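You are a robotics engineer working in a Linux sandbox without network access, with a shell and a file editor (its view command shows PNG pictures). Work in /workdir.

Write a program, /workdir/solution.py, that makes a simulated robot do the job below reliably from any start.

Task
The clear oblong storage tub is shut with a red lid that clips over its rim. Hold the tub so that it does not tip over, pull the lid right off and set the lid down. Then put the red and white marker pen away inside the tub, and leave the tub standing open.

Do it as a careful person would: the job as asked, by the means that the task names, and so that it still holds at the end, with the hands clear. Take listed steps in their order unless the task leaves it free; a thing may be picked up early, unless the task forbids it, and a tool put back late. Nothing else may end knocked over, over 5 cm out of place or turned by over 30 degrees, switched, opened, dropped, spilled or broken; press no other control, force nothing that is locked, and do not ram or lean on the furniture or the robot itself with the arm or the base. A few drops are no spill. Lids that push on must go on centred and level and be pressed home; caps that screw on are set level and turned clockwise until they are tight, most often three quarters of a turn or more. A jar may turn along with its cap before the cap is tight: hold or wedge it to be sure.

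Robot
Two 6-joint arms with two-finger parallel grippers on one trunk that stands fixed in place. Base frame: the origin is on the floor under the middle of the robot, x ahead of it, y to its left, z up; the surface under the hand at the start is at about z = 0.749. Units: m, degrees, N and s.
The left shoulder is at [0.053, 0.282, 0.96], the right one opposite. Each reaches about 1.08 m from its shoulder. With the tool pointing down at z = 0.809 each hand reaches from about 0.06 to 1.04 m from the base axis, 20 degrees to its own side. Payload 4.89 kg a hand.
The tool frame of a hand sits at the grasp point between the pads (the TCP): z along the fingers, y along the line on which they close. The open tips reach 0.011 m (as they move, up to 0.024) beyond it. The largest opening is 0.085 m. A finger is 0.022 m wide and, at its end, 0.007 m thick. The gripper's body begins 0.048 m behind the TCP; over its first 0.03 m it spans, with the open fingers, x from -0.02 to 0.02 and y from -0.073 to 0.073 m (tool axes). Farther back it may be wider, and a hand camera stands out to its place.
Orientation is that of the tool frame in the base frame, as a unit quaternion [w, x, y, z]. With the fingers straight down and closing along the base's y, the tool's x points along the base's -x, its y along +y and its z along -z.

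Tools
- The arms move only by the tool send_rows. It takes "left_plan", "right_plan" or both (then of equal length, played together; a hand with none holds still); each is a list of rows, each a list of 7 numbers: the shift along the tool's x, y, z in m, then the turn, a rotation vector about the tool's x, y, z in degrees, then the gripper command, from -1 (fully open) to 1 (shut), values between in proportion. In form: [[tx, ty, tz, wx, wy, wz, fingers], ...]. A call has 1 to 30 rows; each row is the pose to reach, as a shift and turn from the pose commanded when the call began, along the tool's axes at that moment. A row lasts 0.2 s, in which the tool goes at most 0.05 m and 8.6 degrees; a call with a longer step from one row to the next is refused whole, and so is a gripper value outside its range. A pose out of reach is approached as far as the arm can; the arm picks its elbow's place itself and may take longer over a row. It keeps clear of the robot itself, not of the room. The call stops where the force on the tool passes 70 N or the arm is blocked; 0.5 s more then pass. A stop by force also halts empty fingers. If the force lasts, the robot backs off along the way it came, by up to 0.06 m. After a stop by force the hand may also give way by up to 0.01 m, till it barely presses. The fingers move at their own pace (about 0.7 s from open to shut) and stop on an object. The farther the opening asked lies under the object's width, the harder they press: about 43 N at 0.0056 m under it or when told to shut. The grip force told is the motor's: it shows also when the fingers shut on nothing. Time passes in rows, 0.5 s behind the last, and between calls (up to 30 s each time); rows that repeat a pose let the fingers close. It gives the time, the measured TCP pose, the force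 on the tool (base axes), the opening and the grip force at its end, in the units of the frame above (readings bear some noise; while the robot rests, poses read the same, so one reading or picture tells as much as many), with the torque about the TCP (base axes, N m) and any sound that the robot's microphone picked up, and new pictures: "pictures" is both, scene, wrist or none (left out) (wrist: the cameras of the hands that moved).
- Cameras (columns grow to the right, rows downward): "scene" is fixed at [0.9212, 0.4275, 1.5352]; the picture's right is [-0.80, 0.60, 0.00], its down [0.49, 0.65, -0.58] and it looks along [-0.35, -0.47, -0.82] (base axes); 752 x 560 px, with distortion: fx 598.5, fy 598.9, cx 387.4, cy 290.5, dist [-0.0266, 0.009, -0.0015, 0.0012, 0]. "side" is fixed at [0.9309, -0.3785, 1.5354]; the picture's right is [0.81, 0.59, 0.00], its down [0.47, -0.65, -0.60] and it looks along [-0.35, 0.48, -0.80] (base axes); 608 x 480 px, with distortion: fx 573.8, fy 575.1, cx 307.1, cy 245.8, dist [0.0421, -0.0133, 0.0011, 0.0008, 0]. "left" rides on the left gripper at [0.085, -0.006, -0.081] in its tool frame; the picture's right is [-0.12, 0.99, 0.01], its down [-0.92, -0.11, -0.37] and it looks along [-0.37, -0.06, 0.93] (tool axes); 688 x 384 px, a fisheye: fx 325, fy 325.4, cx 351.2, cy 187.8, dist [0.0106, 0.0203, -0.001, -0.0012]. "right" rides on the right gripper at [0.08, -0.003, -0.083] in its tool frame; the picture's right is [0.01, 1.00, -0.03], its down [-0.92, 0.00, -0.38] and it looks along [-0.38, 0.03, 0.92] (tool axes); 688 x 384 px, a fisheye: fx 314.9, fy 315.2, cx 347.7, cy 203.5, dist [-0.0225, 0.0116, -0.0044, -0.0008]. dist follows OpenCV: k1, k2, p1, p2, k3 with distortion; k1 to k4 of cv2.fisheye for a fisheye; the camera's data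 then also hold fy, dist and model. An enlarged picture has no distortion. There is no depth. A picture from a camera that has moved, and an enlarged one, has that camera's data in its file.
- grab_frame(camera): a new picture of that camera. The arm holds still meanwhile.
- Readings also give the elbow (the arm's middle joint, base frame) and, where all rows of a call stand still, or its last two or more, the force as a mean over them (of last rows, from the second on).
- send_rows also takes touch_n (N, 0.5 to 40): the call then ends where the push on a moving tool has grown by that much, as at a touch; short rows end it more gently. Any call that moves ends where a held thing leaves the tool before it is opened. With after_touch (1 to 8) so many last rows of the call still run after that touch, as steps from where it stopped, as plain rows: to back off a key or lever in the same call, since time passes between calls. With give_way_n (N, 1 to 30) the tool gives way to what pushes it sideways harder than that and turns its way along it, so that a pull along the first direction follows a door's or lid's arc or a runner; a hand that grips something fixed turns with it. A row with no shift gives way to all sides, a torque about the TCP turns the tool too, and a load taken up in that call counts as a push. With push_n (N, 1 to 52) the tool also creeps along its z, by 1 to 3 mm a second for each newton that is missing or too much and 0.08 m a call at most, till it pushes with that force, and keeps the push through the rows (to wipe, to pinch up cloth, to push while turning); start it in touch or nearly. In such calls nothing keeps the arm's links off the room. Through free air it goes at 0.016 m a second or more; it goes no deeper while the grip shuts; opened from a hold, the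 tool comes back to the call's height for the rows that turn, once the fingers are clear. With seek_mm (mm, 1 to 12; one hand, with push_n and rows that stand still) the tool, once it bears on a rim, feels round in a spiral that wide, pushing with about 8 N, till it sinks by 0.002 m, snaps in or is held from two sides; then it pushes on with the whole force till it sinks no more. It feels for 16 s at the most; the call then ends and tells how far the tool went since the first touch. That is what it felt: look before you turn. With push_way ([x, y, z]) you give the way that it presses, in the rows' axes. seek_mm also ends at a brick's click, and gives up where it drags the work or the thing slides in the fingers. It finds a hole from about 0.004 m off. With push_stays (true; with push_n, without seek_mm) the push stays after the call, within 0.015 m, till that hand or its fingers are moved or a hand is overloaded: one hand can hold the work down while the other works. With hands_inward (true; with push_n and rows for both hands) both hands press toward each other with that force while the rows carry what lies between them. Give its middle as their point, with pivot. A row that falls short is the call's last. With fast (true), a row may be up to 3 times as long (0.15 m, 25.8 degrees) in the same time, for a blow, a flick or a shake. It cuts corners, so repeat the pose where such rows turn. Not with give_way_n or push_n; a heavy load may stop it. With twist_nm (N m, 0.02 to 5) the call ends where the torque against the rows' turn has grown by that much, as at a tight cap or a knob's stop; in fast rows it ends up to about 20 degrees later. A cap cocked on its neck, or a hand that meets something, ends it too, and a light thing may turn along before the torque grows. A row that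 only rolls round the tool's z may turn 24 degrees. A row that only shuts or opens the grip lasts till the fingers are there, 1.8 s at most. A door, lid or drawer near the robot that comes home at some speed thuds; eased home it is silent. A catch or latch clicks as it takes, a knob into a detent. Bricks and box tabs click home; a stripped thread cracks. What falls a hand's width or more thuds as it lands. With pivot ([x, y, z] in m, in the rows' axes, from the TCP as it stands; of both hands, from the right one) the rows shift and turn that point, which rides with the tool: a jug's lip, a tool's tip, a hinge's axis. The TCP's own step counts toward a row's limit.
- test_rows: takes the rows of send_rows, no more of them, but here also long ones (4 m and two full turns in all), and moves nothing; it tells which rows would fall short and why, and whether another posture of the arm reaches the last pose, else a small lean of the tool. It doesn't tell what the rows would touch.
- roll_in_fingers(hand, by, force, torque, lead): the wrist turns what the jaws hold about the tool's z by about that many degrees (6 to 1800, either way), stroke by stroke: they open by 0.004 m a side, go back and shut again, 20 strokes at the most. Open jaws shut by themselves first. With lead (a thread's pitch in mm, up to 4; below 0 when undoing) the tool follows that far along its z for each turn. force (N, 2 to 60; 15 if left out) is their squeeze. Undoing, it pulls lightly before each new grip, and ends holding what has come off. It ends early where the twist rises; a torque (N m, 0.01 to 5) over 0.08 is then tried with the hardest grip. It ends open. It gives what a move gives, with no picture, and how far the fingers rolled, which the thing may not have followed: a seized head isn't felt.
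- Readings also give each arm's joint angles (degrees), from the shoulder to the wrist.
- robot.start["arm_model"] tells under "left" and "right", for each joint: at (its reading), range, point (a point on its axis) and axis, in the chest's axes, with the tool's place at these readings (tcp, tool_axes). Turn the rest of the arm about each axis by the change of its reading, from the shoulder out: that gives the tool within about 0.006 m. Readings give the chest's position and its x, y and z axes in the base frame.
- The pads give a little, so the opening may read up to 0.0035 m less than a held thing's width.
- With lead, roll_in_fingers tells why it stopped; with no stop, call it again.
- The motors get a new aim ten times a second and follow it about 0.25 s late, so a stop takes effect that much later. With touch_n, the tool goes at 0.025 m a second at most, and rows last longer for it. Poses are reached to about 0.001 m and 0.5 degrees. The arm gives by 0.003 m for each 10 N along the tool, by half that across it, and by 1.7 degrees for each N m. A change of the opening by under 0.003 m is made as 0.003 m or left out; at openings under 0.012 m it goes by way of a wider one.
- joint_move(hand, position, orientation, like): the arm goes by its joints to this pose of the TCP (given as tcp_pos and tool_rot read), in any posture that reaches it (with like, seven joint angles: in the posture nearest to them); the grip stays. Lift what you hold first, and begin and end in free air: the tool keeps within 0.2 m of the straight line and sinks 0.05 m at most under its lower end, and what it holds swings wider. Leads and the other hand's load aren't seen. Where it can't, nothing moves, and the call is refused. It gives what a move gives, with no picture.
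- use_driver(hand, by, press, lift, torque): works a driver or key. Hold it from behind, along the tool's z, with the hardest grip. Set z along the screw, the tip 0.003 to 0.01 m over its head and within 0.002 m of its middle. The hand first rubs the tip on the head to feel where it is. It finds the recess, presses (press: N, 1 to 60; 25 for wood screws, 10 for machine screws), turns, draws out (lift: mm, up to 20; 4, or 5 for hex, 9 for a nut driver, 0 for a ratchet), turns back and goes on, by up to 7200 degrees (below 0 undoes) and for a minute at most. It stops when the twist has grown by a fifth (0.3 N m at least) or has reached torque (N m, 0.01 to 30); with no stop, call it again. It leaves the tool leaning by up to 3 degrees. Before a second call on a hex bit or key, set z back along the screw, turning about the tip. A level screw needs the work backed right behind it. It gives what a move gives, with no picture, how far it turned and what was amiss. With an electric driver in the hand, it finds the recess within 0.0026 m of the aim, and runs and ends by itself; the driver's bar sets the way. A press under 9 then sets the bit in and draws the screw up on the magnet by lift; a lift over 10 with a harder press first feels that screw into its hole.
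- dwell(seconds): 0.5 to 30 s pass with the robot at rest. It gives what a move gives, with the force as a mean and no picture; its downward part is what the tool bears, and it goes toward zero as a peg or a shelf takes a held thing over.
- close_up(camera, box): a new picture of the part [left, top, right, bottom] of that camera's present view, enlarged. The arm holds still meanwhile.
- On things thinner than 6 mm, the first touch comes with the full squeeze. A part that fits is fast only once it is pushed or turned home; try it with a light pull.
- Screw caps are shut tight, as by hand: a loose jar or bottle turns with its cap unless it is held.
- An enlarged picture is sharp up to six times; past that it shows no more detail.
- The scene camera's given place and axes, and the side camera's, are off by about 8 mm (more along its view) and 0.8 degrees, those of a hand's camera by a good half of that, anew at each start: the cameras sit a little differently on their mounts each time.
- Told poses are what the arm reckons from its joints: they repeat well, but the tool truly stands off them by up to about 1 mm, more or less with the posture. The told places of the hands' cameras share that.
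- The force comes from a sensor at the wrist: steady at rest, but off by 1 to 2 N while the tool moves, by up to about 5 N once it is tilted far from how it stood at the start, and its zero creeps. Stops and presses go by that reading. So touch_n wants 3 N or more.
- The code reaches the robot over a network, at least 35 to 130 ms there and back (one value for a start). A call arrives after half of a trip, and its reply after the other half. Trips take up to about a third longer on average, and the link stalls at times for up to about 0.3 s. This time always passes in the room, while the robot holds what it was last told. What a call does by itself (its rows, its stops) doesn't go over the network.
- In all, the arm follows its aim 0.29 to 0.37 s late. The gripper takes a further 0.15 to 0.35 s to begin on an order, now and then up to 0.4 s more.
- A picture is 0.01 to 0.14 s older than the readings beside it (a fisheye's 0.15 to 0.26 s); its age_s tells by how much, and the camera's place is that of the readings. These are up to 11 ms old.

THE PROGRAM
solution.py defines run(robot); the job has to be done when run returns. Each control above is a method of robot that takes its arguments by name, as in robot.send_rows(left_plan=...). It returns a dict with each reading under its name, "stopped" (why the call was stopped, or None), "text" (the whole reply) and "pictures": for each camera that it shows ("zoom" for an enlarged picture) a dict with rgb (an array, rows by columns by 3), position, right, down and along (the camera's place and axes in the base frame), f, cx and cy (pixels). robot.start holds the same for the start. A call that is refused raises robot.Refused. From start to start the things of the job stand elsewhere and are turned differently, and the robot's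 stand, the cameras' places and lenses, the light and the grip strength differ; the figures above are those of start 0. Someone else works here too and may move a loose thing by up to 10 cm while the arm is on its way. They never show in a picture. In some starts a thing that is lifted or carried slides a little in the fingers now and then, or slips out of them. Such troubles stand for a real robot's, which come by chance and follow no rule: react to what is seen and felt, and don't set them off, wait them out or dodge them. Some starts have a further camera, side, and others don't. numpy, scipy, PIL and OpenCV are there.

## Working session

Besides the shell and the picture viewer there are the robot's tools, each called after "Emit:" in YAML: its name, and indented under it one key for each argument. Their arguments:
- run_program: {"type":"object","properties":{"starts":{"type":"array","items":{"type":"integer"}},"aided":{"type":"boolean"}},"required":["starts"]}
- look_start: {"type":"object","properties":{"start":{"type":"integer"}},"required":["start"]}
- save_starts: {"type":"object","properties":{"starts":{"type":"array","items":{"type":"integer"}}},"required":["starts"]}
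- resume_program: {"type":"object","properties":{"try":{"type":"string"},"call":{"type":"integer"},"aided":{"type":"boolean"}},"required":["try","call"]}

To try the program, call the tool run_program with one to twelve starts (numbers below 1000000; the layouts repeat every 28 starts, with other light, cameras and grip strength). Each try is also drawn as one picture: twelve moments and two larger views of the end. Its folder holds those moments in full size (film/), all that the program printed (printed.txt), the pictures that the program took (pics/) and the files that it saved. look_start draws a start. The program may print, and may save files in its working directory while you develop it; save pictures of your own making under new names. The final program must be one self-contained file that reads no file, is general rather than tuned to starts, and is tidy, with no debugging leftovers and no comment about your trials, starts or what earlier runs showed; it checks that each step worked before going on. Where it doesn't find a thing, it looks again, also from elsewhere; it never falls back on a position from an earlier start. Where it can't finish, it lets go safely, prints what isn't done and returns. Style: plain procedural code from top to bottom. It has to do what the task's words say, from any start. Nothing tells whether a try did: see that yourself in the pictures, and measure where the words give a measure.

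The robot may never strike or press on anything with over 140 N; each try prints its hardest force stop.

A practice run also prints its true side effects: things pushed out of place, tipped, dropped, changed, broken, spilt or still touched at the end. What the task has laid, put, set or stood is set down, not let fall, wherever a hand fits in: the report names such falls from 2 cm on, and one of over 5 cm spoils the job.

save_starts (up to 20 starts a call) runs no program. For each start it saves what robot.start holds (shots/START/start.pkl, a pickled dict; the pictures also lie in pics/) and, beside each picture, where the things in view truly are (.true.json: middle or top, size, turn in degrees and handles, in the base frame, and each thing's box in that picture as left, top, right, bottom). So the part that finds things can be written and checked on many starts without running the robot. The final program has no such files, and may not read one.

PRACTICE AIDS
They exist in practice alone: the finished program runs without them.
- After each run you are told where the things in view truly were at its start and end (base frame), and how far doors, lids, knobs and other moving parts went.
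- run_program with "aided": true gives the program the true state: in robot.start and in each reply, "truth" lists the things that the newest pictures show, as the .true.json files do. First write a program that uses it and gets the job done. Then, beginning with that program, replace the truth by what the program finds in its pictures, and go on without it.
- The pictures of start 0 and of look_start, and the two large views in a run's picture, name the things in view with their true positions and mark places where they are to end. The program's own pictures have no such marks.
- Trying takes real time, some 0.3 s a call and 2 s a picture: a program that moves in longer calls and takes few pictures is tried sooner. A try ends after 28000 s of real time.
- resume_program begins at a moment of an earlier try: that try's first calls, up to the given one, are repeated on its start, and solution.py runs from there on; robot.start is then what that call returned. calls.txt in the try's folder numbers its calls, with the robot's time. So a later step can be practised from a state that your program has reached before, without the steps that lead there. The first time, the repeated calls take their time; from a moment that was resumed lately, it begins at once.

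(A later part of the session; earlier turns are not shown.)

```bash
cd /workdir; cat src/a_head.py src/b_arm.py src/c_cam.py
```

```text
"""Open the clear storage tub, set its lid down and put the marker pen inside.

One hand (the holder) grips the tub's body from the end that faces the table's edge. The other
(the opener) clamps a long edge of the lid, peels it off and lays it on bare table. The holder
then lets go, fetches the pen and lowers it into the tub.

Poses are 4 x 4 matrices in the base frame; lengths are in metres and angles in degrees.
"""
from functools import partial
from itertools import product
from operator import itemgetter
from types import SimpleNamespace

import cv2
import numpy as np
from scipy import ndimage
from scipy.optimize import least_squares
from scipy.spatial.distance import cdist
from scipy.spatial.transform import Rotation

AHEAD, LEFTWARD, UP = np.eye(3)
HANDS = ("left", "right")
ROUGH_TABLE_Z = 0.75
CELL = 0.004            # mesh of the grids laid over the table

# Tub, lid and pen each have x along their length and z up. The tub's origin is the middle of its
# foot, the lid's the middle of its skirt's lower edge, the pen's its middle, with x toward the cap.
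TUB_HALF, TUB_HEIGHT, TUB_CORNER = (0.081, 0.045), 0.061, 0.027
LID_HALF, LID_HEIGHT, LID_CORNER = (0.0843, 0.0484), 0.0165, 0.029
TUB_FLOOR = 0.004       # thickness of the tub's floor
TUB_WAIST = 0.0776      # the opening of jaws that grip the tub's body
TUB_PLAY = 0.023        # fingers in its middle go this far sideways till they meet the wall
LID_SEAT = 0.051        # height of the lid's origin on the shut tub
LID_FLAPS = 0.006       # its end flaps hang this far below the skirt
LID_RIM = 0.012         # width of its raised rim
PEN_HALF, PEN_RADIUS = (0.0675, 0.009), 0.009
PEN_BARREL = (-0.0595, 0.0205)      # its white part, along x

FULLY_OPEN, AJAR = 0.085, 0.036
TIP = 0.0225            # nearly shut fingers reach this far beyond the TCP
# Balls (centre in the tool frame, radius) round the fingers, their knuckles and links, the hand's body and its camera.
HAND_BALLS = np.array([[0, -0.019, 0.004, 0.012], [0, 0.019, 0.004, 0.012], [0, -0.038, -0.032, 0.013],
                       [0, 0.038, -0.032, 0.013], [0, -0.045, -0.065, 0.02], [0, 0.045, -0.065, 0.02],
                       [0, 0, -0.11, 0.042], [0, 0, -0.17, 0.042], [0.085, 0, -0.1, 0.03]])
JOINT_RADIUS = 0.06
CLUTTER_HEIGHT = 0.24   # anything big on the table is taken to be this tall
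AMPLE_ROOM = 0.02
OPEN_DEPTH = 0.1        # things are carried this far behind the table's edge
TRIES = 5


class Setback(Exception):
    """A step has failed in a way that trying again did not mend."""


# ---------------------------------------------------------------- geometry

def unit(v):
    return v / np.linalg.norm(v, axis=-1, keepdims=True)


def level(v):
    return unit(v * [1.0, 1.0, 0.0])


def heading(angle):
    angle = np.radians(angle)
    return np.stack([np.cos(angle), np.sin(angle), np.zeros_like(angle)], -1)


def bearing(v):
    return np.degrees(np.arctan2(v[1], v[0]))


def dipped(direction, angle):
    """A level direction, tipped downward by the angle."""
    return direction * np.cos(np.radians(angle)) - UP * np.sin(np.radians(angle))


def make_pose(place, axes):
    pose = np.eye(4)
    pose[:3, :3], pose[:3, 3] = axes, place
    return pose


def aimed(place, z, x):
    """The pose at a place with this z axis and its x axis as near to x as may be."""
    y = unit(np.cross(z, x))
    return make_pose(place, np.column_stack([np.cross(y, z), y, z]))


def shifted(pose, by):
    return make_pose(pose[:3, 3] + by, pose[:3, :3])


def turned(pose, pivot, axis, angle):
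    turn = Rotation.from_rotvec(axis * angle, degrees=True).as_matrix()
    return make_pose(pivot + turn @ (pose[:3, 3] - pivot), turn @ pose[:3, :3])


def stepped(pose, step):
    """The pose after a shift (step[:3]) and a turn (step[3:]) in its own axes."""
    return pose @ make_pose(step[:3], Rotation.from_rotvec(step[3:], degrees=True).as_matrix())


def step_between(first, second):
    change = np.linalg.inv(first) @ second
    return np.r_[change[:3, 3], Rotation.from_matrix(change[:3, :3]).as_rotvec(degrees=True)]


def gap(first, second):
    """Distance and angle between two poses."""
    step = step_between(first, second)
    return np.linalg.norm(step[:3]), np.linalg.norm(step[3:])


def filled_in(poses, stride, swing):
    """A way through the poses in even steps of at most this length and angle."""
    way = [poses[0]]
    for first, second in zip(poses, poses[1:]):
        distance, angle = gap(first, second)
        count = int(max(distance / stride, angle / swing)) + 1
        step = step_between(first, second)
        way += [stepped(first, step * (k + 1) / count) for k in range(count)]
    return way


def to_base(pose, points):
    return np.asarray(points) @ pose[:3, :3].T + pose[:3, 3]


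def to_own(pose, points):
    return (np.asarray(points) - pose[:3, 3]) @ pose[:3, :3]


def rounded_oblong(half, corner, z, inset=0.0):
    """The corner points of an oblong with rounded corners, anticlockwise."""
    arcs = []
    for k, (sx, sy) in enumerate([(1, 1), (-1, 1), (-1, -1), (1, -1)]):
        centre = [sx * (half[0] - corner), sy * (half[1] - corner), z]
        arcs.append(centre + (corner - inset) * heading(90 * k + np.linspace(0, 90, 7)))
    return np.vstack(arcs)


def spaced(loop, count):
    """Evenly spaced points on a closed line."""
    loop = np.vstack([loop, loop[:1]])
    run_length = np.r_[0, np.cumsum(np.linalg.norm(np.diff(loop, axis=0), axis=1))]
    marks = np.linspace(0, run_length[-1], count, endpoint=False)
    return np.column_stack([np.interp(marks, run_length, column) for column in loop.T])


def beyond(pose, half, points):
    """How far points lie outside an oblong footprint."""
    return np.linalg.norm(np.maximum(np.abs(to_own(pose, points)[..., :2]) - half, 0), axis=-1)


# ---------------------------------------------------------------- arms

def read_arm(start, hand):
    """Link lengths and joint limits of one arm."""
    model = start["arm_model"][hand]
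    chest = np.array(start["chest axes"])
    points = start["chest position"] + np.array([*model["point"], model["tcp"]]) @ chest
    axes = np.array(model["axis"]) @ chest
    in_plane = points - np.outer(points @ axes[1], axes[1])
    return SimpleNamespace(
        base=points[0],
        offset=(points[5] - points[0]) @ axes[1],
        upper=np.linalg.norm(in_plane[3] - in_plane[1]),
        fore=np.linalg.norm(in_plane[4] - in_plane[3]),
        link=abs((points[7] - points[5]) @ axes[5]),
        tool=abs((points[7] - points[5]) @ axes[6]),
        limits=np.array(model["range"]))


def posture(arm, pose, flip=1):
    """Joint angles and joint places for a tool pose, or None if it is out of easy reach.

    flip is 1 for the wrist as it hangs with the tool down, and -1 for the wrist turned over,
    which keeps the forearm above a tool that points outward.
    """
    side, x, z = np.sign(arm.offset), pose[:3, 0], pose[:3, 2]
    wrist = pose[:3, 3] - arm.tool * z
    away = wrist - arm.base
    if np.hypot(*away[:2]) < 1.5 * abs(arm.offset):
        return None
    pan = np.arctan2(away[1], away[0]) - np.arcsin(arm.offset / np.hypot(*away[:2]))
    ahead = heading(np.degrees(pan))
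    across = np.cross(UP, ahead)
    link = flip * unit(np.cross(z, across))
    knuckle = wrist - arm.link * link
    cuff = knuckle - arm.offset * across
    out, rise = (cuff - arm.base) @ ahead, cuff[2] - arm.base[2]
    reach = np.hypot(out, rise)
    if not 0.15 < reach < arm.upper + arm.fore - 0.012:
        return None
    bend = np.arccos((reach ** 2 - arm.upper ** 2 - arm.fore ** 2) / (2 * arm.upper * arm.fore))
    lean = np.arctan2(out, rise) - np.arctan2(arm.fore * np.sin(bend), arm.upper + arm.fore * np.cos(bend))
    joints = np.degrees([side * pan, lean, 0, bend, lean + bend + np.arctan2(link[2], link @ ahead),
                         flip * np.arccos(side * z @ across), side * np.arctan2(np.cross(x, link) @ z, -link @ x)])
    spare = np.minimum(joints - arm.limits[:, 0], arm.limits[:, 1] - joints)
    if np.delete(spare, 2).min() < 5:
        return None
    elbow = arm.base + arm.upper * (ahead * np.sin(lean) + UP * np.cos(lean))
    return SimpleNamespace(joints=joints, wrist=wrist, knuckle=knuckle, cuff=cuff, elbow=elbow)


def tool_pose(job, hand):
    axes = Rotation.from_quat(np.roll(job.now[hand + "_tool_rot"], -1)).as_matrix()
    return make_pose(job.now[hand + "_tcp_pos"], axes)


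def opening(job, hand):
    return job.now[hand + "_width"]


def holds(job, hand):
    """Whether the jaws are shut on something."""
    return job.jaws[hand] == 0 and opening(job, hand) > 0.008


def move(job, hand, *poses, stride=0.035, swing=8.0, **options):
    """Go straight from pose to pose and come to rest. Tells whether the way was finished."""
    way = filled_in([tool_pose(job, hand), *poses], stride, swing)[1:] + [poses[-1]] * 2
    fingers = 1 - 2 * job.jaws[hand] / FULLY_OPEN
    while way:
        here = tool_pose(job, hand)
        rows = [[*step_between(here, pose).tolist(), fingers] for pose in way[:30]]
        job.now = job.robot.send_rows(**{hand + "_plan": rows}, **options)
        job.popped |= "heard: pop" in job.now["text"]
        if job.now["stopped"]:
            return False
        way = way[30:]
    return True


def travel(job, hand, *poses, **options):
    """A move through free air, which has to arrive."""
    move(job, hand, *poses, **options)
    distance, angle = gap(tool_pose(job, hand), poses[-1])
    if distance > 0.015 or angle > 5:
        raise Setback(f"the {hand} hand did not get where it was sent")


def swing_to(job, hand, pose, flip=1):
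    """Go by the joints to a pose in free air, in the given posture of the wrist."""
    goal = posture(job.arms[hand], pose, flip)
    if goal is None:
        raise Setback(f"a pose is out of the {hand} hand's reach")
    turn = np.roll(Rotation.from_matrix(pose[:3, :3]).as_quat(), 1)
    job.now = job.robot.joint_move(hand=hand, position=pose[:3, 3].tolist(), orientation=turn.tolist(),
                                   like=goal.joints.tolist())
    if job.now["stopped"]:
        raise Setback(f"the {hand} arm met something on its way")
    job.now = job.robot.dwell(seconds=0.5)


def set_jaws(job, hand, width):
    job.jaws[hand] = width
    job.now = job.robot.send_rows(**{hand + "_plan": [[0, 0, 0, 0, 0, 0, 1 - 2 * width / FULLY_OPEN]] * 3})


def rest(job, hand):
    """Draw a hand back to hang in front of its shoulder."""
    swing_to(job, hand, aimed(job.arms[hand].base + [0.33, 0, 0.14], -UP, -AHEAD))


# ---------------------------------------------------------------- pictures

def make_view(picture, mount=np.zeros(6)):
    """A picture with its camera's pose, corrected by the error of the camera's mount."""
    colour = cv2.GaussianBlur(np.float32(picture["rgb"]), (0, 0), 0.7)
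    r, g, b = np.moveaxis(colour, -1, 0)
    axes = np.column_stack([picture["right"], picture["down"], picture["along"]])
    told = make_pose(picture["position"], axes)
    return SimpleNamespace(lens=picture, told=told, pose=stepped(told, mount), colour=colour,
                           red=(r - g - np.abs(g - b)) / (r + g + b + 30), pale=np.log(colour.min(-1) + 20),
                           grey=(colour.min(-1) + 20) / (colour.max(-1) + 20))


def take_view(job, camera):
    picture = job.robot.grab_frame(camera=camera)["pictures"][camera]
    return make_view(picture, job.mounts.get(camera, np.zeros(6)))


def project(view, points, pose=None):
    """Pixels of points of the base frame; NaN for points outside the lens's field."""
    x, y, z = np.moveaxis(to_own(view.pose if pose is None else pose, points), -1, 0)
    lens = view.lens
    k = lens.get("dist", np.zeros(5))
    radius = np.hypot(x, y) + 1e-12
    angle = np.arctan2(radius, z)
    if lens.get("model") == "fisheye":
        gain = angle * np.polyval([k[3], k[2], k[1], k[0], 1], angle ** 2) / radius
        u, v = x * gain, y * gain
    else:
        x, y = x / np.maximum(z, 1e-3), y / np.maximum(z, 1e-3)
        square = x * x + y * y
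        gain = np.polyval([k[4], k[1], k[0], 1], square)
        u = x * gain + 2 * k[2] * x * y + k[3] * (square + 2 * x * x)
        v = y * gain + 2 * k[3] * x * y + k[2] * (square + 2 * y * y)
    pixels = np.stack([lens["cx"] + lens["f"] * u, lens["cy"] + lens.get("fy", lens["f"]) * v], -1)
    return np.where(angle[..., None] < 1.0, pixels, np.nan)


def read_pixels(image, pixels):
    """The image's values at pixels; NaN outside it."""
    if image.ndim == 3:
        return np.stack([read_pixels(plane, pixels) for plane in np.moveaxis(image, -1, 0)], -1)
    columns, rows = np.moveaxis(np.nan_to_num(pixels, nan=-9.0), -1, 0)
    return ndimage.map_coordinates(image, [rows, columns], order=1, cval=np.nan)


def viewpoint(job, hand, target, distance, facing):
    """A tool pose from which the hand's camera looks down on the target, as steeply as the arm allows."""
    arm = job.arms[hand]
    outward = level(target - arm.base)
    camera = job.cameras[hand]
    in_tool = camera[:3, 3] + distance * camera[:3, 2]
    other = tool_pose(job, HANDS[hand == HANDS[0]])
    for lean in range(0, 50, 5):
        axes = turned(aimed(target, -UP, -facing), target, np.cross(outward, UP), lean)
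        pose = shifted(axes, -axes[:3, :3] @ in_tool)
        if posture(arm, pose) and posture(arm, shifted(pose, 0.02 * outward)) and gap(pose, other)[0] > 0.25:
            return pose
    raise Setback(f"the {hand} hand cannot get near enough to look")
```

```bash
cd /workdir; cat src/d_find.py src/e_map.py
```

```text
# ---------------------------------------------------------------- finding things

# Points whose hull is each thing's shape, and level rings just outside, just inside and well inside it.
BODIES = {
    "lid": np.vstack([rounded_oblong(LID_HALF, LID_CORNER, z, inset)
                      for z, inset in [(0, 0), (0.0148, 0), (LID_HEIGHT, 0.003)]]),
    "tub": np.vstack([rounded_oblong(TUB_HALF, TUB_CORNER, z, inset)
                      for z, inset in [(0, 0.016), (0.0585, 0), (TUB_HEIGHT, 0.002)]]),
    "pen": np.vstack([np.roll(radius * heading(np.arange(0, 360, 15)), 1, 1) + [x, 0, 0]
                      for x, radius in [(-PEN_HALF[0], 0.0083), (0.062, PEN_RADIUS), (PEN_HALF[0], 0.005)]])}
RINGS = {thing: np.array([spaced(rounded_oblong(half, corner, z, inset), 40) for inset in insets])
         for thing, half, corner, z, insets in [("lid", LID_HALF, LID_CORNER, 0.01, (-0.016, 0.006, 0.024)),
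                                                ("tub", TUB_HALF, TUB_CORNER, TUB_HEIGHT, (-0.008, 0.003, 0.003)),
                                                ("pen", PEN_HALF, 0.008, 0, (-0.009, 0.005, 0.007))]}


def is_red(thing, points):
    """Which points of a thing are red; the others are pale."""
    if thing == "pen":
        return (points[:, 0] < PEN_BARREL[0]) | (points[:, 0] > PEN_BARREL[1])
    return np.full(len(points), thing == "lid")


def table_grid(centre, reach):
    """A level square grid of points round a centre."""
    marks = np.arange(-reach, reach, CELL)
    return centre + np.stack([*np.meshgrid(marks, marks, indexing="ij"), np.zeros((len(marks),) * 2)], -1)


def spot(view, thing, centre, reach):
    """The level pose near a centre, and at its height, where the view looks most like the thing.

    It comes after a likeness: about 1 where red parts are redder and pale parts paler than what lies round them.
    """
    rings, margin = RINGS[thing], int(0.12 / CELL)
    grid = table_grid(centre + rings[0, 0] * UP, reach + margin * CELL)
    pixels, size = project(view, grid), len(grid) - 2 * margin
    red, pale, grey = (read_pixels(image, pixels) / 0.1 for image in (view.red, view.pale, view.grey - 0.6))
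    shade = np.maximum(red, 0.3)
    found = []
    for angle in range(0, 360 if thing == "pen" else 180, 6):
        pose = aimed(np.zeros(3), UP, heading(angle))
        votes = {}
        for red_here, probes in zip(is_red(thing, rings[1]), to_base(pose, rings).swapaxes(0, 1)):
            out, rim, mid = (np.s_[i:i + size, j:j + size] for i, j, _ in np.rint(probes / CELL).astype(int) + margin)
            if red_here:
                contrast = np.minimum(red[rim], red[mid]) - shade[out]
            else:
                contrast = np.minimum(pale[rim] - pale[out], grey[mid])
            votes.setdefault(red_here, []).append(np.minimum(np.fmax(contrast, -0.5), 1))
        likeness = np.min([sum(part) / len(part) for part in votes.values()], axis=0)
        place = grid[margin:-margin, margin:-margin].reshape(-1, 3)[likeness.argmax()]
        found.append((likeness.max(), shifted(pose, [*place[:2], centre[2]])))
    return max(found, key=itemgetter(0))


def outline(view, thing, pose, span):
    """Points of a thing's silhouette, their outward normals, and where the picture has that edge."""
    body = BODIES[thing]
    sight = aimed(view.pose[:3, 3], unit(pose[:3, 3] - view.pose[:3, 3]), view.pose[:3, 0])
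    rays = to_own(sight, to_base(pose, body))
    points = spaced(body[cv2.convexHull(np.float32(rays[:, :2] / rays[:, 2:]), returnPoints=False)[:, 0]], 120)
    pixels = project(view, to_base(pose, points))
    along = unit(np.roll(pixels, -1, 0) - np.roll(pixels, 1, 0))
    normals = np.column_stack([along[:, 1], -along[:, 0]])
    offsets = np.arange(-span - 2, span + 2.1, 0.5)
    scan = pixels[:, None] + offsets[:, None] * normals[:, None]
    tone = np.where(is_red(thing, points)[:, None], read_pixels(view.red, scan), read_pixels(view.pale, scan))
    colour = read_pixels(view.colour, scan)
    fall = np.nan_to_num(tone[:, :-8] - tone[:, 8:])
    slope = np.nan_to_num(np.linalg.norm(colour[:, 3:-5] - colour[:, 5:-3], axis=-1))
    offsets = offsets[4:-4]
    weight = slope ** 2 * (np.abs(offsets - offsets[fall.argmax(1), None]) <= 2) + 1e-9
    edges = pixels + normals * (weight @ offsets / weight.sum(1))[:, None]
    on_flap = (thing == "lid") & (np.abs(points[:, 0]) > LID_HALF[0] - 0.01) & (np.abs(points[:, 1]) < 0.028)
    keep = (fall.max(1) > 0.04) & ~on_flap
    in_picture = np.count_nonzero(np.isfinite(tone).all(1) & ~on_flap)
    return points[keep], normals[keep], edges[keep], max(in_picture, len(points) // 2)


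def fit(views, thing, pose, free=(0, 1, 5), mount=None):
    """Fit a thing's silhouette to views, changing the listed parts of its pose.

    With a mount error given, the views are of one hand camera and that error is fitted too.
    Returns the pose, the mount error and the share of the outline that fits in the worst view.
    """
    free = list(free)
    mount_spread = np.array([0.004, 0.004, 0.009, 0.45, 0.45, 0.7])
    pose_scale = np.array([0.004] * 3 + [1.0] * 3)[free]

    def unpack(values):
        step = np.zeros(6)
        step[free] = values[6:] * pose_scale
        return stepped(pose, step), None if mount is None else values[:6] * mount_spread

    def misses(values):
        trial, error = unpack(values)
        cameras = [view.pose if error is None else stepped(view.told, error) for view in views]
        return [np.nan_to_num(((project(view, to_base(trial, points), camera) - edges) * normals).sum(1), nan=9.0)
                for view, camera, (points, normals, edges, _) in zip(views, cameras, outlines)]

    for span in (24, 12, 5, 3)[thing != "lid":]:
        outlines = [outline(view, thing, pose, span) for view in views]
        first = np.r_[np.zeros(6) if mount is None else mount / mount_spread, np.zeros(len(free))]
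        values = least_squares(lambda v: np.r_[np.concatenate(misses(v)), v[:6], 0.01 * v[6:]], first,
                               loss="cauchy", f_scale=span / 4, max_nfev=25).x
        share = min(np.count_nonzero(np.abs(miss) < 1.5) / seen[3] for miss, seen in zip(misses(values), outlines))
        pose, mount = unpack(values)
        if mount is not None:
            for view in views:
                view.pose = stepped(view.told, mount)
    return pose, mount, share


def sight(view, thing, centre, reach):
    """The thing's pose near a centre, after a rating from 0 to 1 of how well the view bears it out.

    The thing may be a little nearer or farther than the camera's told place makes it.
    """
    score, pose = spot(view, thing, centre, reach)
    if score < 0.35:
        return 0.0, None
    ray = unit(pose[:3, 3] - view.pose[:3, 3])
    found = []
    for slack in (0, -0.013, 0.013):
        fitted, _, share = fit([view], thing, shifted(pose, slack * ray))
        found.append((score * share - 3 * abs(slack), shifted(fitted, -slack * ray)))
    return max(found, key=itemgetter(0))


def look(job, cameras, thing, centre, reach):
    """The thing's pose from the first of these cameras that shows it well, or None."""
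    best = 0.5, None
    for camera in cameras:
        best = max(best, sight(take_view(job, camera), thing, centre, reach), key=itemgetter(0))
        if best[0] > 0.65:
            break
    return best[1]


def search(job, thing, height, hands):
    """A rough pose of a thing anywhere on the table. The hands look from elsewhere till a camera shows it."""
    centre = np.array([0.65, 0.0, height])
    pose = look(job, job.all_cameras, thing, centre, 0.8)
    for inward, hand in product((25, 0, 50), hands):
        if pose is not None:
            break
        arm = job.arms[hand]
        outward = heading(inward * np.sign(arm.offset))
        swing_to(job, hand, aimed(arm.base + 0.6 * outward + 0.15 * UP, dipped(outward, 80), -outward))
        pose = look(job, job.all_cameras, thing, centre, 0.8)
        rest(job, hand)
    if pose is None:
        raise Setback(f"the {thing} was not found")
    return pose


# ---------------------------------------------------------------- the room on the table

def roughness(view, grid):
    """How fast hue and brightness change across a grid in the table's plane; NaN where it is not seen."""
    colour = np.log(read_pixels(cv2.GaussianBlur(view.colour, (0, 0), 1.0), project(view, grid)) + 20)
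    colour -= 0.7 * colour.mean(-1, keepdims=True)
    return np.sqrt(sum((slope ** 2).sum(-1) for slope in np.gradient(colour, axis=(0, 1))))


def front_edge(grid, rough, tub):
    """The sharpest straight line in front of the tub, as a pose with x into the table."""
    own = to_own(tub, grid)
    near = np.linalg.norm(own, axis=-1) < 0.4
    sharp, seen = np.nansum(np.minimum(rough, 0.1), 0)[near], np.isfinite(rough).sum(0)[near]
    bins = np.arange(-0.3, -0.05, CELL)
    lines = []
    for angle in np.arange(-50, 50, 0.5):
        depth = own[near] @ heading(angle)
        means = np.histogram(depth, bins, weights=sharp)[0] / (np.histogram(depth, bins, weights=seen)[0] + 50)
        lines.append((means.max(), angle, bins[means.argmax()] + CELL / 2))
    _, angle, depth = max(lines)
    return tub @ aimed(depth * heading(angle), UP, heading(angle))


def chart_table(views, tub, pen):
    """Find the table's edge, and the bare table as the smooth surface that the tub stands on.

    Tub and pen are left out of the chart; all else that is not seen to be bare counts as clutter.
    """
    grid = table_grid(tub[:3, 3], 0.7)
    rough = np.array([roughness(view, grid) for view in views])
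    edge = front_edge(grid, rough, tub)
    depth = to_own(edge, grid)[..., 0]
    from_tub = beyond(tub, TUB_HALF, grid)
    bare = (depth < 0.03) | (from_tub < 0.04) | (beyond(pen, PEN_HALF, grid) < 0.02)
    for smooth in rough < 0.02:
        patches, count = ndimage.label(ndimage.binary_opening(smooth & (depth > 0.01) & (from_tub > 0.04)))
        along_edge = np.bincount(patches[(depth < 0.08) & (from_tub < 0.45)], minlength=count + 1)
        bare |= ndimage.binary_dilation((patches > 0) & (along_edge[patches] > 200), iterations=2)
    clumps, _ = ndimage.label(ndimage.binary_opening(~bare))
    area = (clumps > 0) * np.bincount(clumps.ravel())[clumps] * CELL ** 2
    from_any, from_big = (CELL * (ndimage.distance_transform_edt(area < least) -
                                  ndimage.distance_transform_edt(area >= least)) for least in (0.025 ** 2, 0.055 ** 2))
    return SimpleNamespace(edge=edge, corner=grid[0, 0], from_any=from_any, from_big=from_big)


def charted(job, distances, points):
    """How far, seen from above, points lie from the clutter."""
    return np.nan_to_num(read_pixels(distances.T, (points - job.table.corner)[..., :2] / CELL), nan=0.5)


def depth_of(job, points):
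    """How far behind the table's front edge points lie."""
    return to_own(job.table.edge, points)[..., 0]


def footprint(pose, half):
    return to_base(pose, spaced(rounded_oblong(half, half[1] / 2, 0), 30))


def followed(job, hand, poses, flip=1):
    """The steps of a way with the arm's posture at each, or None if the arm cannot follow it."""
    way = filled_in(poses, 0.04, 15)
    stances = [posture(job.arms[hand], pose, flip) for pose in way]
    if not all(stances) or np.abs(np.diff([stance.joints for stance in stances], axis=0)).max(initial=0) > 50:
        return None
    return list(zip(way, stances))


def arm_balls(steps):
    """Centres and radii of balls that cover hand, wrist and lower forearm at each step of a way."""
    centres = [[*to_base(pose, HAND_BALLS[:, :3]), stance.wrist, stance.knuckle, stance.cuff,
                (3 * stance.cuff + stance.elbow) / 4] for pose, stance in steps]
    return np.concatenate(centres), np.tile([*HAND_BALLS[:, 3], *[JOINT_RADIUS] * 4], len(steps))


def from_block(pose, half, height, points):
    """How far points lie from an oblong block of this footprint and height."""
    return np.hypot(beyond(pose, half, points), np.maximum(np.abs(to_own(pose, points)[:, 2]) - height, 0))


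def clearance(job, hand, poses, *obstacles):
    """The arm's least distance from the clutter and other obstacles along a way; -inf if it cannot go there.

    An obstacle is a function that tells how far points lie from it.
    """
    steps = followed(job, hand, poses)
    if steps is None:
        return -np.inf
    centres, radii = arm_balls(steps)
    from_clutter = np.maximum(charted(job, job.table.from_big, centres), centres[:, 2] - job.tub[2, 3] - CLUTTER_HEIGHT)
    return (np.array([from_clutter, *(obstacle(centres) for obstacle in obstacles)]) - radii).min()


def best_choice(choices, cost, room, what):
    """The choice with the most room for its cost. Room beyond AMPLE_ROOM counts for nothing."""
    best, chosen = -np.inf, None
    for choice in sorted(choices, key=lambda choice: cost(*choice)):
        if AMPLE_ROOM - cost(*choice) <= best:
            break
        worth = min(room(*choice), AMPLE_ROOM) - cost(*choice)
        if worth > best:
            best, chosen = worth, choice
    if chosen is None:
        raise Setback(f"there is no way to {what}")
    return chosen
```

```bash
cd /workdir; cat src/f_tub.py src/g_lid.py
```

```text
# ---------------------------------------------------------------- holding the tub

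def holder_way(tub):
    """The holder's way to the tub's near end: in free air, looking, in front of it, and gripping."""
    grip = aimed([-0.05, 0, 0.021], dipped(AHEAD, 24), UP)
    return [tub @ shifted(grip, by) for by in ([-0.095, 0, 0.16], [-0.095, 0, 0.06], [-0.075, 0, 0], [0, 0, 0])]


def survey(job):
    """Find lid and pen roughly, and give the tub to the nearer hand."""
    job.lid = search(job, "lid", ROUGH_TABLE_Z + LID_SEAT, HANDS)
    job.pen = search(job, "pen", ROUGH_TABLE_Z + PEN_RADIUS, HANDS)
    job.holder, job.opener = sorted(HANDS, key=lambda hand: np.linalg.norm(job.lid[:3, 3] - job.arms[hand].base))
    job.side = 1 if job.holder == "left" else -1
    rest(job, job.opener)


def facing_away(job, pose):
    """Of an oblong's two like poses, the one whose x points away from the holder's shoulder."""
    outward = pose[:3, 3] - job.arms[job.holder].base
    return pose if pose[:3, 0] @ outward > 0 else turned(pose, pose[:3, 3], UP, 180)


def measure_shut_tub(job, views):
    """Fit the lid, and the mount of the holder's camera, to the views. Tells whether they all agree."""
    lid, mount, share = fit(views, "lid", job.lid, (0, 1, 2, 5), job.mounts[job.holder])
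    if share > 0.65:
        job.lid, job.mounts[job.holder] = facing_away(job, lid), mount
        job.tub = shifted(job.lid, -LID_SEAT * UP)
    return share > 0.65


def view_shut_tub(job):
    """Look down on the lid from three sides. Tells whether it was seen to lie still."""
    job.top_views = []
    for turn in (80, 0, -80):
        facing = heading(bearing(facing_away(job, job.lid)[:3, 0]) + job.side * turn)
        swing_to(job, job.holder, viewpoint(job, job.holder, job.lid[:3, 3], 0.29, facing))
        job.top_views.append(take_view(job, job.holder))
        rating, lid = sight(job.top_views[-1], "lid", job.lid[:3, 3], 0.35)
        if rating < 0.4:
            job.lid = search(job, "lid", job.lid[2, 3], [job.holder])
            return False
        job.lid = lid
    return measure_shut_tub(job, job.top_views)


def close_in_on_tub(job):
    """Slip the jaws round the tub, measuring it at each stage, and grip it. Tells whether it is held."""
    hand, views = job.holder, list(job.top_views)
    for stage, stride in (1, 0.02), (2, 0.01), (3, 0.005):
        if not move(job, hand, holder_way(job.tub)[stage], stride=stride, touch_n=6):
            return False
        views.append(take_view(job, hand))
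        if not measure_shut_tub(job, views):
            return False
    set_jaws(job, hand, 0)
    return abs(opening(job, hand) - TUB_WAIST) < 0.004


def leave_tub(job):
    """Open the holder and take it back the way it came."""
    set_jaws(job, job.holder, FULLY_OPEN)
    free, _, front, _ = holder_way(job.tub)
    if tool_pose(job, job.holder)[2, 3] < front[2, 3] + 0.02:
        travel(job, job.holder, front, stride=0.008)
    travel(job, job.holder, free)


def hold_tub(job):
    for _ in range(TRIES):
        if not view_shut_tub(job):
            continue
        way = holder_way(job.tub)
        job.flip = -1 if followed(job, job.holder, way, -1) else 1
        swing_to(job, job.holder, way[0], job.flip)
        if close_in_on_tub(job):
            job.home = job.tub
            return
        leave_tub(job)
    raise Setback("the tub could not be gripped")


def slide_tub(job, tub):
    """Slide the held tub over the table."""
    if not np.allclose(job.tub, tub):
        travel(job, job.holder, holder_way(tub)[-1], stride=0.008, swing=2.5)
    job.tub = tub


def release_tub(job):
    slide_tub(job, job.home)
    leave_tub(job)


# ---------------------------------------------------------------- the lid

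def clamp_pose(job, lid, dip):
    """The opener's pose with one finger over and one under the lid's long edge."""
    inward = job.side * LEFTWARD
    z = dipped(inward, dip)
    return lid @ aimed(-0.0387 * inward + 0.006 * UP - TIP * z, z, -AHEAD)


def opener_way(job, lid):
    """The opener's way: in free air, beside the lid, clamping, peeling it about its far edge, and lifting it."""
    inward = job.side * lid[:3, 1]
    clamp = clamp_pose(job, lid, 30)
    beside = shifted(clamp, -0.05 * clamp[:3, 2])
    free = shifted(beside, 0.17 * UP + 0.08 * level(job.arms[job.opener].base - beside[:3, 3]))
    hinge = lid[:3, 3] + 0.046 * inward + 0.01 * UP
    peel = [turned(clamp, hinge, np.cross(UP, inward), angle) for angle in (5, 10, 15, 20)]
    return [free, beside, clamp, *peel, shifted(peel[-1], 0.025 * UP + 0.008 * inward)]


def chart_strip(job):
    """Have the opener look over the table on its side of the tub, and chart it."""
    target = to_base(job.tub, [0.03, -0.28 * job.side, 0])
    swing_to(job, job.opener, viewpoint(job, job.opener, target, 0.44, job.tub[:3, 0]))
    view = take_view(job, job.opener)
    rating, pen = sight(view, "pen", on_table(job, job.pen[:3, 3], PEN_RADIUS), 0.25)
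    if rating > 0.4:
        job.pen = pen
    job.table = chart_table([*job.top_views, view], job.tub, job.pen)


def on_table(job, point, height):
    return np.r_[point[:2], job.tub[2, 3] + height]


def plan_opening(job):
    """The nearest place for the tub where the opener reaches its lid with room to spare."""
    edge, pen = job.table.edge, footprint(job.pen, PEN_HALF)

    def placed(slide, pull, turn):
        return shifted(turned(job.home, job.home[:3, 3], UP, turn), -edge[:3, :2] @ [pull, job.side * slide])

    def room(*choice):
        tub = placed(*choice)
        arm_room = clearance(job, job.opener, opener_way(job, shifted(tub, LID_SEAT * UP)))
        slide = [holder_way(job.home)[-1], holder_way(tub)[-1]]
        if arm_room == -np.inf or not followed(job, job.holder, slide, job.flip):
            return -np.inf
        from_pen = min(beyond(step, LID_HALF, pen).min() for step in filled_in([job.home, tub], 0.04, 15))
        return min(arm_room, charted(job, job.table.from_any, footprint(tub, LID_HALF)).min(), from_pen - 0.01)

    pulls = np.arange(0, max(depth_of(job, job.home[:3, 3]) - 0.085, 0.01), 0.03)
    return placed(*best_choice(product(np.arange(0, 0.31, 0.02), pulls, range(-40, 41, 5)),
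                               lambda slide, pull, turn: 0.06 * (slide + pull) + 0.0002 * abs(turn),
                               room, "reach the lid with the other hand"))


def pull_lid_off(job):
    """Peel the lid off the held tub. It is off once it has popped or has come up with the hand."""
    hand = job.opener
    chart_strip(job)
    slide_tub(job, plan_opening(job))
    job.lid = shifted(job.tub, LID_SEAT * UP)
    free, beside, clamp, *peel = opener_way(job, job.lid)
    swing_to(job, hand, free)
    job.jaws[hand] = AJAR
    for _ in range(TRIES):
        travel(job, hand, beside)
        move(job, hand, clamp, stride=0.003, touch_n=5)
        set_jaws(job, hand, 0)
        job.popped = False
        lifted = holds(job, hand) and move(job, hand, *peel, stride=0.003, swing=2) and holds(job, hand)
        if lifted or job.popped:
            return
        unclamp(job)
    raise Setback("the lid did not come off")


def unclamp(job):
    """Open the opener, keeping its lower finger where it is, and draw it back level."""
    hand = job.opener
    here = tool_pose(job, hand)
    eased = shifted(here, (AJAR - opening(job, hand)) / 2 * np.sign(here[2, 1]) * here[:3, 1] + 0.001 * UP)
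    job.jaws[hand] = AJAR
    move(job, hand, eased, stride=0.002)
    travel(job, hand, shifted(eased, -0.04 * level(here[:3, 2])), stride=0.004)


def lay_way(job, lid):
    """The opener's way with the lid: clear of the tub, just above a spot, down on it, and away empty."""
    clear = clamp_pose(job, job.tub @ shifted(np.eye(4), [0.01, -0.11 * job.side, 0.085]), 38)
    down = clamp_pose(job, shifted(lid, 0.004 * UP), 38)
    return [clear, shifted(down, 0.03 * UP), down, shifted(down, 0.15 * UP - 0.04 * level(down[:3, 2]))]


def plan_lid_spot(job, arm_room):
    """A pose for the lid on bare table, clear of edge, tub, pen and clutter, and with room for the arm."""
    edge, pen = job.table.edge, footprint(job.pen, PEN_HALF)

    def placed(aside, depth, turn):
        place = [depth, to_own(edge, job.tub[:3, 3])[1] - job.side * aside, LID_FLAPS]
        return edge @ aimed(place, UP, heading(job.side * turn))

    def room(*choice):
        lid = placed(*choice)
        rim = footprint(lid, LID_HALF)
        under_hand = shifted(lid, -0.11 * job.side * lid[:3, 1])
        least = min(depth_of(job, rim).min() - 0.01, charted(job, job.table.from_any, rim).min() - 0.005,
                    beyond(job.tub, TUB_HALF, rim).min() - 0.035, beyond(job.home, TUB_HALF, rim).min() - 0.035,
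                    beyond(lid, LID_HALF, pen).min() - 0.03, beyond(under_hand, (0.025, 0.07), pen).min() - 0.015)
        return min(least, arm_room(lid)) if least > -0.012 else -np.inf

    def cost(aside, depth, turn):
        in_pen_way = aside < job.side * (job.tub[:3, 3] - job.pen[:3, 3]) @ edge[:3, 1]
        return 0.02 * aside + 0.01 * abs(depth - 0.12) + 0.00004 * abs(turn) + 0.015 * in_pen_way

    return placed(*best_choice(product(np.arange(0.14, 0.65, 0.02), np.arange(0.07, 0.2, 0.01), range(-90, 31, 15)),
                               cost, room, "set the lid down"))


def lay_lid(job):
    """Carry the clamped lid to bare table and lower it. Tells whether it was felt to land on the table."""
    hand = job.opener
    pen = look(job, job.all_cameras, "pen", on_table(job, job.pen[:3, 3], PEN_RADIUS), 0.25)
    if pen is not None and gap(pen, job.pen)[0] > 0.035:
        job.pen = pen
    centres, radii = arm_balls(followed(job, job.holder, holder_way(job.tub)[-1:], job.flip))

    def arm_room(lid):
        return clearance(job, hand, lay_way(job, lid), lambda points: (cdist(points, centres) - radii).min(1))

    clear, low, down, _ = lay_way(job, plan_lid_spot(job, arm_room))
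    if move(job, hand, clear, low, stride=0.015, swing=5) and holds(job, hand):
        move(job, hand, shifted(down, -0.012 * UP), stride=0.002, touch_n=4)
    job.lid = tool_pose(job, hand) @ np.linalg.inv(clamp_pose(job, np.eye(4), 38))
    return holds(job, hand) and gap(tool_pose(job, hand), down)[0] < 0.009


def withdraw_opener(job):
    """Take the opener up over the table's edge, and then back to its shoulder. Returns its view from above."""
    hand, inward = job.opener, job.table.edge[:3, 0]
    unclamp(job)
    here = tool_pose(job, hand)
    move(job, hand, make_pose(on_table(job, here[:3, 3], 0.18), here[:3, :3]))
    place = on_table(job, here[:3, 3] - depth_of(job, here[:3, 3]) * inward, 0)
    swing_to(job, hand, viewpoint(job, hand, place, 0.42, level(place - job.arms[hand].base)))
    view = take_view(job, hand)
    rest(job, hand)
    return view


def set_lid_down(job):
    """Lay the lid on the table and let go of the tub. A lid that has gone astray is seen to by the holder."""
    landed = holds(job, job.opener) and lay_lid(job)
    rating, lid = sight(withdraw_opener(job), "lid", on_table(job, job.lid[:3, 3], LID_FLAPS), 0.03)
    release_tub(job)
    if landed and rating > 0.4:
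        job.lid = lid
    else:
        settle_lid(job)
```

```bash
cd /workdir; cat src/h_pinch.py src/i_pen.py src/y_run.py
```

```text
# ---------------------------------------------------------------- working from above

def view_from_above(job, place, turn):
    facing = heading(bearing(job.table.edge[:3, 0]) + turn)
    swing_to(job, job.holder, viewpoint(job, job.holder, on_table(job, place, 0), 0.38, facing))
    return take_view(job, job.holder)


def locate_tub(job):
    """Measure where the open tub stands."""
    for turn in (0, 50, -50):
        rating, tub = sight(view_from_above(job, job.tub[:3, 3], turn), "tub", job.tub[:3, 3], 0.15)
        if rating > 0.4:
            job.tub = facing_away(job, tub)
            return
    raise Setback("the open tub was not seen standing on the table")


def locate(job, thing, pose):
    """Measure the place, height and slope of lid or pen from two sides, searching for it if it has gone."""
    lowest, reach, rolls, free = {"pen": (PEN_RADIUS, 0.25, [0], (0, 1, 2, 4, 5)),
                                  "lid": (LID_FLAPS, 0.12, [0, 70, -70], range(6))}[thing]
    for turn in (0, 40, -40, 20):
        views = [view_from_above(job, pose[:3, 3], turn + aside) for aside in (45, -45)]
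        guesses = [spot(view, thing, on_table(job, pose[:3, 3], lowest + rise), reach)[1]
                   for view, rise in product(views, (0, 0.03, 0.06))]
        fitted, _, share = max((fit(views, thing, stepped(guess, np.array([0, 0, 0, roll, 0, 0])), free)
                                for guess, roll in product(guesses, rolls)), key=itemgetter(2))
        if share > 0.55:
            return fitted
        if turn:
            pose = search(job, thing, job.tub[2, 3] + lowest, [job.holder])
    raise Setback(f"the {thing} was not seen clearly")


def pinch_way(job, bar, end, pitch, roll):
    """The way to pinch a bar (the pen or a rim) with the fingertips: over open table, just above it, and at it."""
    centre, along = bar[:3, 3], end * level(bar[:3, 0])
    grip = aimed(centre + 0.015 * UP, -UP, along)
    grip = turned(turned(grip, centre, np.cross(UP, along), pitch), centre, along, roll)
    grip = shifted(grip, -(np.abs(np.sin(np.radians([pitch, roll]))) @ [0.011, 0.02]) * grip[:3, 2])
    hover = shifted(grip, -0.06 * grip[:3, 2])
    inward = job.table.edge[:3, 0]
    return [shifted(hover, 0.06 * UP + (OPEN_DEPTH - depth_of(job, centre)) * inward), hover, grip]


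def plan_pinch(job, bar, *obstacles):
    """Toward which of a bar's ends the camera points, and how the hand leans along and across the bar."""
    return best_choice(product((1, -1), range(-20, 21, 5), (0, -5, 5, -10, 10)),
                       lambda end, pitch, roll: 0.0005 * abs(pitch) + 0.0008 * abs(roll),
                       lambda *pinch: clearance(job, job.holder, pinch_way(job, bar, *pinch), *obstacles),
                       "reach down to a loose thing")


def hover_over(job, way):
    swing_to(job, job.holder, way[0])
    job.jaws[job.holder] = AJAR
    travel(job, job.holder, way[1], stride=0.02)


def reach_down(job, way):
    """Feel the way down to a pinch. Tells whether the fingers got deep enough."""
    move(job, job.holder, *way[1:], stride=0.003, touch_n=4)
    return gap(tool_pose(job, job.holder), way[-1])[0] < 0.012


def rise_open(job):
    """Take the holder straight up, clear of the tub, and open it so that its camera has a free view."""
    hand = job.holder
    here = tool_pose(job, hand)
    move(job, hand, make_pose(on_table(job, here[:3, 3], 0.15), here[:3, :3]), stride=0.015)
    set_jaws(job, hand, FULLY_OPEN)


def skimming(job, poses, in_hand, half):
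    """A way that keeps a carried thing low, so that it cannot fall far, and lifts it only near the tub."""
    way = []
    for pose in filled_in(poses, 0.014, 7.5):
        rim = footprint(pose @ in_hand, half)
        height = np.interp(beyond(job.tub, TUB_HALF, rim).min(), [0.03, 0.07], [TUB_HEIGHT + 0.032, 0.045])
        way.append(shifted(pose, (job.tub[2, 3] + height - rim[:, 2].min()) * UP))
    return way


def move_lid(job):
    """Pinch the loose lid by the higher of its long rims and lay it on bare table."""
    hand = job.holder
    to_rim = max(([0, side * (LID_HALF[1] - LID_RIM / 2), LID_HEIGHT - 0.002] for side in (1, -1)),
                 key=lambda point: to_base(job.lid, point)[2])
    rim = aimed(to_base(job.lid, to_rim), UP, job.lid[:3, 0])
    way = pinch_way(job, rim, *plan_pinch(job, rim))
    hover_over(job, way)
    if reach_down(job, way):
        set_jaws(job, hand, 0)
    if holds(job, hand):
        grip = tool_pose(job, hand)
        in_hand = np.linalg.inv(grip) @ shifted(rim, -rim[:3, :3] @ to_rim)

        def laying(lid):
            lid = lid if lid[:3, 0] @ rim[:3, 0] > 0 else turned(lid, lid[:3, 3], UP, 180)
            return shifted(lid @ np.linalg.inv(in_hand), -0.01 * UP)

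        down = laying(plan_lid_spot(job, lambda lid: clearance(job, hand, [grip, laying(lid)])))
        if move(job, hand, *skimming(job, [grip, down], in_hand, LID_HALF), stride=0.016):
            move(job, hand, down, stride=0.003, touch_n=4)
        job.lid = tool_pose(job, hand) @ in_hand
        set_jaws(job, hand, AJAR)
    rise_open(job)


def settle_lid(job):
    """See to it that the lid rests on the table alone, clear of the tub."""
    for _ in range(TRIES):
        job.lid = locate(job, "lid", job.lid)
        rim = footprint(job.lid, LID_HALF)
        flat, on_edge = rim[:, 2].max() < job.tub[2, 3] + LID_FLAPS + 0.009, abs(job.lid[2, 2]) < 0.15
        if (flat or on_edge) and beyond(job.tub, TUB_HALF, rim).min() > 0.005:
            return
        move_lid(job)
    raise Setback("the lid does not lie flat on the table")


# ---------------------------------------------------------------- the pen

def lined_up(view, pen):
    """The pen's pose, slid lengthwise to where the view shows its red and white parts."""
    ridge = np.outer(np.linspace(-0.12, 0.12, 241), AHEAD) + PEN_RADIUS * UP
    red = np.nan_to_num(np.sign(read_pixels(view.red, project(view, to_base(pen, ridge))) - 0.08))
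    pattern = is_red("pen", ridge) & (np.abs(ridge[:, 0]) < PEN_HALF[0])
    match = np.correlate(red, pattern, "same") - 100 * np.abs(ridge[:, 0])
    return shifted(pen, ridge[match.argmax(), 0] * pen[:3, 0])


def pen_lies_still(job):
    """Measure the pen from close by. Tells whether it is where it was."""
    view = take_view(job, job.holder)
    pen, _, share = fit([view], "pen", lined_up(view, job.pen))
    if share < 0.45 or gap(pen, job.pen)[0] > 0.008:
        return False
    job.pen = pen
    return True


def push_tub(job, aside):
    """Push the open tub sideways by this much, with both fingers against the inside of its wall."""
    hand = job.holder
    bar = job.tub @ aimed(0.033 * UP, UP, LEFTWARD)
    way = pinch_way(job, bar, *plan_pinch(job, bar))
    swing_to(job, hand, way[0])
    job.jaws[hand] = 0.055
    if reach_down(job, way):
        across = np.sign(aside) * job.tub[:3, 1]
        move(job, hand, shifted(way[-1], (abs(aside) + TUB_PLAY) * across), stride=0.004, touch_n=6)
        pushed = max((tool_pose(job, hand)[:3, 3] - way[-1][:3, 3]) @ across - TUB_PLAY, 0)
        move(job, hand, shifted(way[-1], pushed * across), stride=0.008)
        job.tub = shifted(job.tub, pushed * across)
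        job.aside += np.sign(aside) * pushed
    rise_open(job)


def pick_pen_up(job):
    """Pinch the pen, or else clear away what leaves no room for the hand. Tells whether the pen is in the fingers."""
    hand = job.holder
    on_bare_table = job.pen[2, 3] - job.tub[2, 3] < PEN_RADIUS + 0.006
    if on_bare_table:
        job.pen = aimed(on_table(job, job.pen[:3, 3], PEN_RADIUS), UP, job.pen[:3, 0])
    tub, lid = partial(from_block, job.tub, TUB_HALF, TUB_HEIGHT), partial(from_block, job.lid, LID_HALF, LID_HEIGHT)
    pinch = plan_pinch(job, job.pen, tub, lid)
    way = pinch_way(job, job.pen, *pinch)
    tight = min(clearance(job, hand, way), 0.002) if on_bare_table else -np.inf
    if clearance(job, hand, way, tub) < tight:
        push_tub(job, -0.07 * np.sign(to_own(job.tub, job.pen[:3, 3])[1]))
    elif clearance(job, hand, way, lid) < tight:
        move_lid(job)
        settle_lid(job)
    else:
        hover_over(job, way)
        if pen_lies_still(job) and reach_down(job, pinch_way(job, job.pen, *pinch)) and pen_lies_still(job):
            set_jaws(job, hand, 0)
            job.in_hand = np.linalg.inv(tool_pose(job, hand)) @ job.pen
    return holds(job, hand)


def tub_way(job, end, lean):
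    """The poses that hold the pen along the tub: over its middle, inside its rim and on its floor."""
    along = job.in_hand[:3, 0] * np.sign(job.in_hand[0, 0])
    in_tool = aimed(job.in_hand[:3, 3], unit(np.cross(along, LEFTWARD)), along)
    floor = job.tub @ aimed((TUB_FLOOR + PEN_RADIUS) * UP, dipped(AHEAD, 90 - lean), end * AHEAD)
    return [shifted(floor @ np.linalg.inv(in_tool), height * UP) for height in (0.08, 0.04, 0)]


def carry_way(job, above):
    """The pen's way to a pose above the tub: turned like the tub first, so that it cannot roll off the table."""
    here = tool_pose(job, job.holder)
    out = shifted(here, (OPEN_DEPTH - depth_of(job, here[:3, 3])) * job.table.edge[:3, 0])
    return skimming(job, [here, out, make_pose(out[:3, 3], above[:3, :3]), above], job.in_hand, PEN_HALF)


def take_aim(job):
    """Measure the pen in the fingers, and the tub below it."""
    view, tool = take_view(job, job.holder), tool_pose(job, job.holder)
    job.in_hand = np.linalg.inv(tool) @ lined_up(view, tool @ job.in_hand)
    tub, _, share = fit([view], "tub", job.tub)
    if share > 0.4:
        job.tub = tub
    return share > 0.4


def let_pen_go(job, floor):
    """Lower the pen till it or the hand touches, and ease the fingers off it."""
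    hand = job.holder
    move(job, hand, floor, stride=0.0018, touch_n=3)
    job.jaws[hand] = opening(job, hand) + 0.007
    move(job, hand, shifted(tool_pose(job, hand), 0.002 * UP), stride=0.0006)


def put_pen_in(job):
    """Carry the pen to the tub and lay it inside. If that will not do, it goes back on the table."""
    hand, taken_from = job.holder, tool_pose(job, job.holder)

    def room(*choice):
        above, _, floor = tub_way(job, *choice)
        return clearance(job, hand, [*carry_way(job, above), floor])

    choice = best_choice(product((1, -1), range(0, 21, 4)),
                         lambda end, lean: 0.00005 * gap(taken_from, tub_way(job, end, lean)[0])[1] + 0.001 * lean,
                         room, "bring the pen to the tub")
    way = carry_way(job, tub_way(job, *choice)[0])
    if move(job, hand, *way, stride=0.016) and holds(job, hand) and take_aim(job):
        above, inside, floor = tub_way(job, *choice)
        if move(job, hand, above, inside, stride=0.003, touch_n=3):
            let_pen_go(job, floor)
    if holds(job, hand) and move(job, hand, *way[::-1], stride=0.016):
        let_pen_go(job, taken_from)
    job.pen = tool_pose(job, hand) @ job.in_hand


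def pen_is_inside(job):
    ends = to_own(job.tub, to_base(job.pen, np.outer([1, -1], PEN_HALF[0] * AHEAD)))
    return (np.abs(ends) < [*TUB_HALF, TUB_HEIGHT - 2 * PEN_RADIUS]).all()


def stow_pen(job):
    job.aside = 0.0
    for _ in range(3 * TRIES):
        locate_tub(job)
        job.pen = locate(job, "pen", job.pen)
        if not pen_is_inside(job):
            if pick_pen_up(job):
                put_pen_in(job)
            rise_open(job)
        elif abs(job.aside) > 0.02:
            push_tub(job, -job.aside)
        else:
            rest(job, job.holder)
            return
    raise Setback("the pen did not get into the tub")


# ---------------------------------------------------------------- the job

def begin(robot):
    """The record of what is known about robot and things."""
    start = robot.start
    job = SimpleNamespace(robot=robot, now=start, popped=False, jaws=dict.fromkeys(HANDS, FULLY_OPEN),
                          arms={hand: read_arm(start, hand) for hand in HANDS},
                          mounts={camera: np.zeros(6) for camera in start["pictures"]},
                          all_cameras=sorted(start["pictures"], key=lambda camera: camera in HANDS))
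    job.cameras = {hand: np.linalg.inv(tool_pose(job, hand)) @ make_view(start["pictures"][hand]).told
                   for hand in HANDS}
    return job


def let_go(job, hand):
    """Lower what a hand carries till it touches, open the hand and draw it back."""
    if holds(job, hand) and opening(job, hand) < AJAR:
        here = tool_pose(job, hand)
        move(job, hand, make_pose(on_table(job, here[:3, 3], 0.02), here[:3, :3]), stride=0.004, touch_n=4)
    set_jaws(job, hand, min(opening(job, hand) + 0.012, FULLY_OPEN))
    here = tool_pose(job, hand)
    move(job, hand, shifted(here, -0.1 * here[:3, 2]), stride=0.005, touch_n=10)


def run(robot):
    job = begin(robot)
    steps = [(survey, "finding tub and pen"), (hold_tub, "holding the tub"), (pull_lid_off, "pulling the lid off"),
             (set_lid_down, "setting the lid down"), (stow_pen, "putting the pen into the tub")]
    for done, (step, _) in enumerate(steps):
        try:
            step(job)
        except (Setback, robot.Refused) as trouble:
            print(f"Stopped, because {trouble}. Not done: {', '.join(name for _, name in steps[done:])}.")
            for hand in sorted(HANDS, key=lambda hand: opening(job, hand)):
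                let_go(job, hand)
            return
    print("The lid lies on the table, and the pen is inside the open tub.")
```

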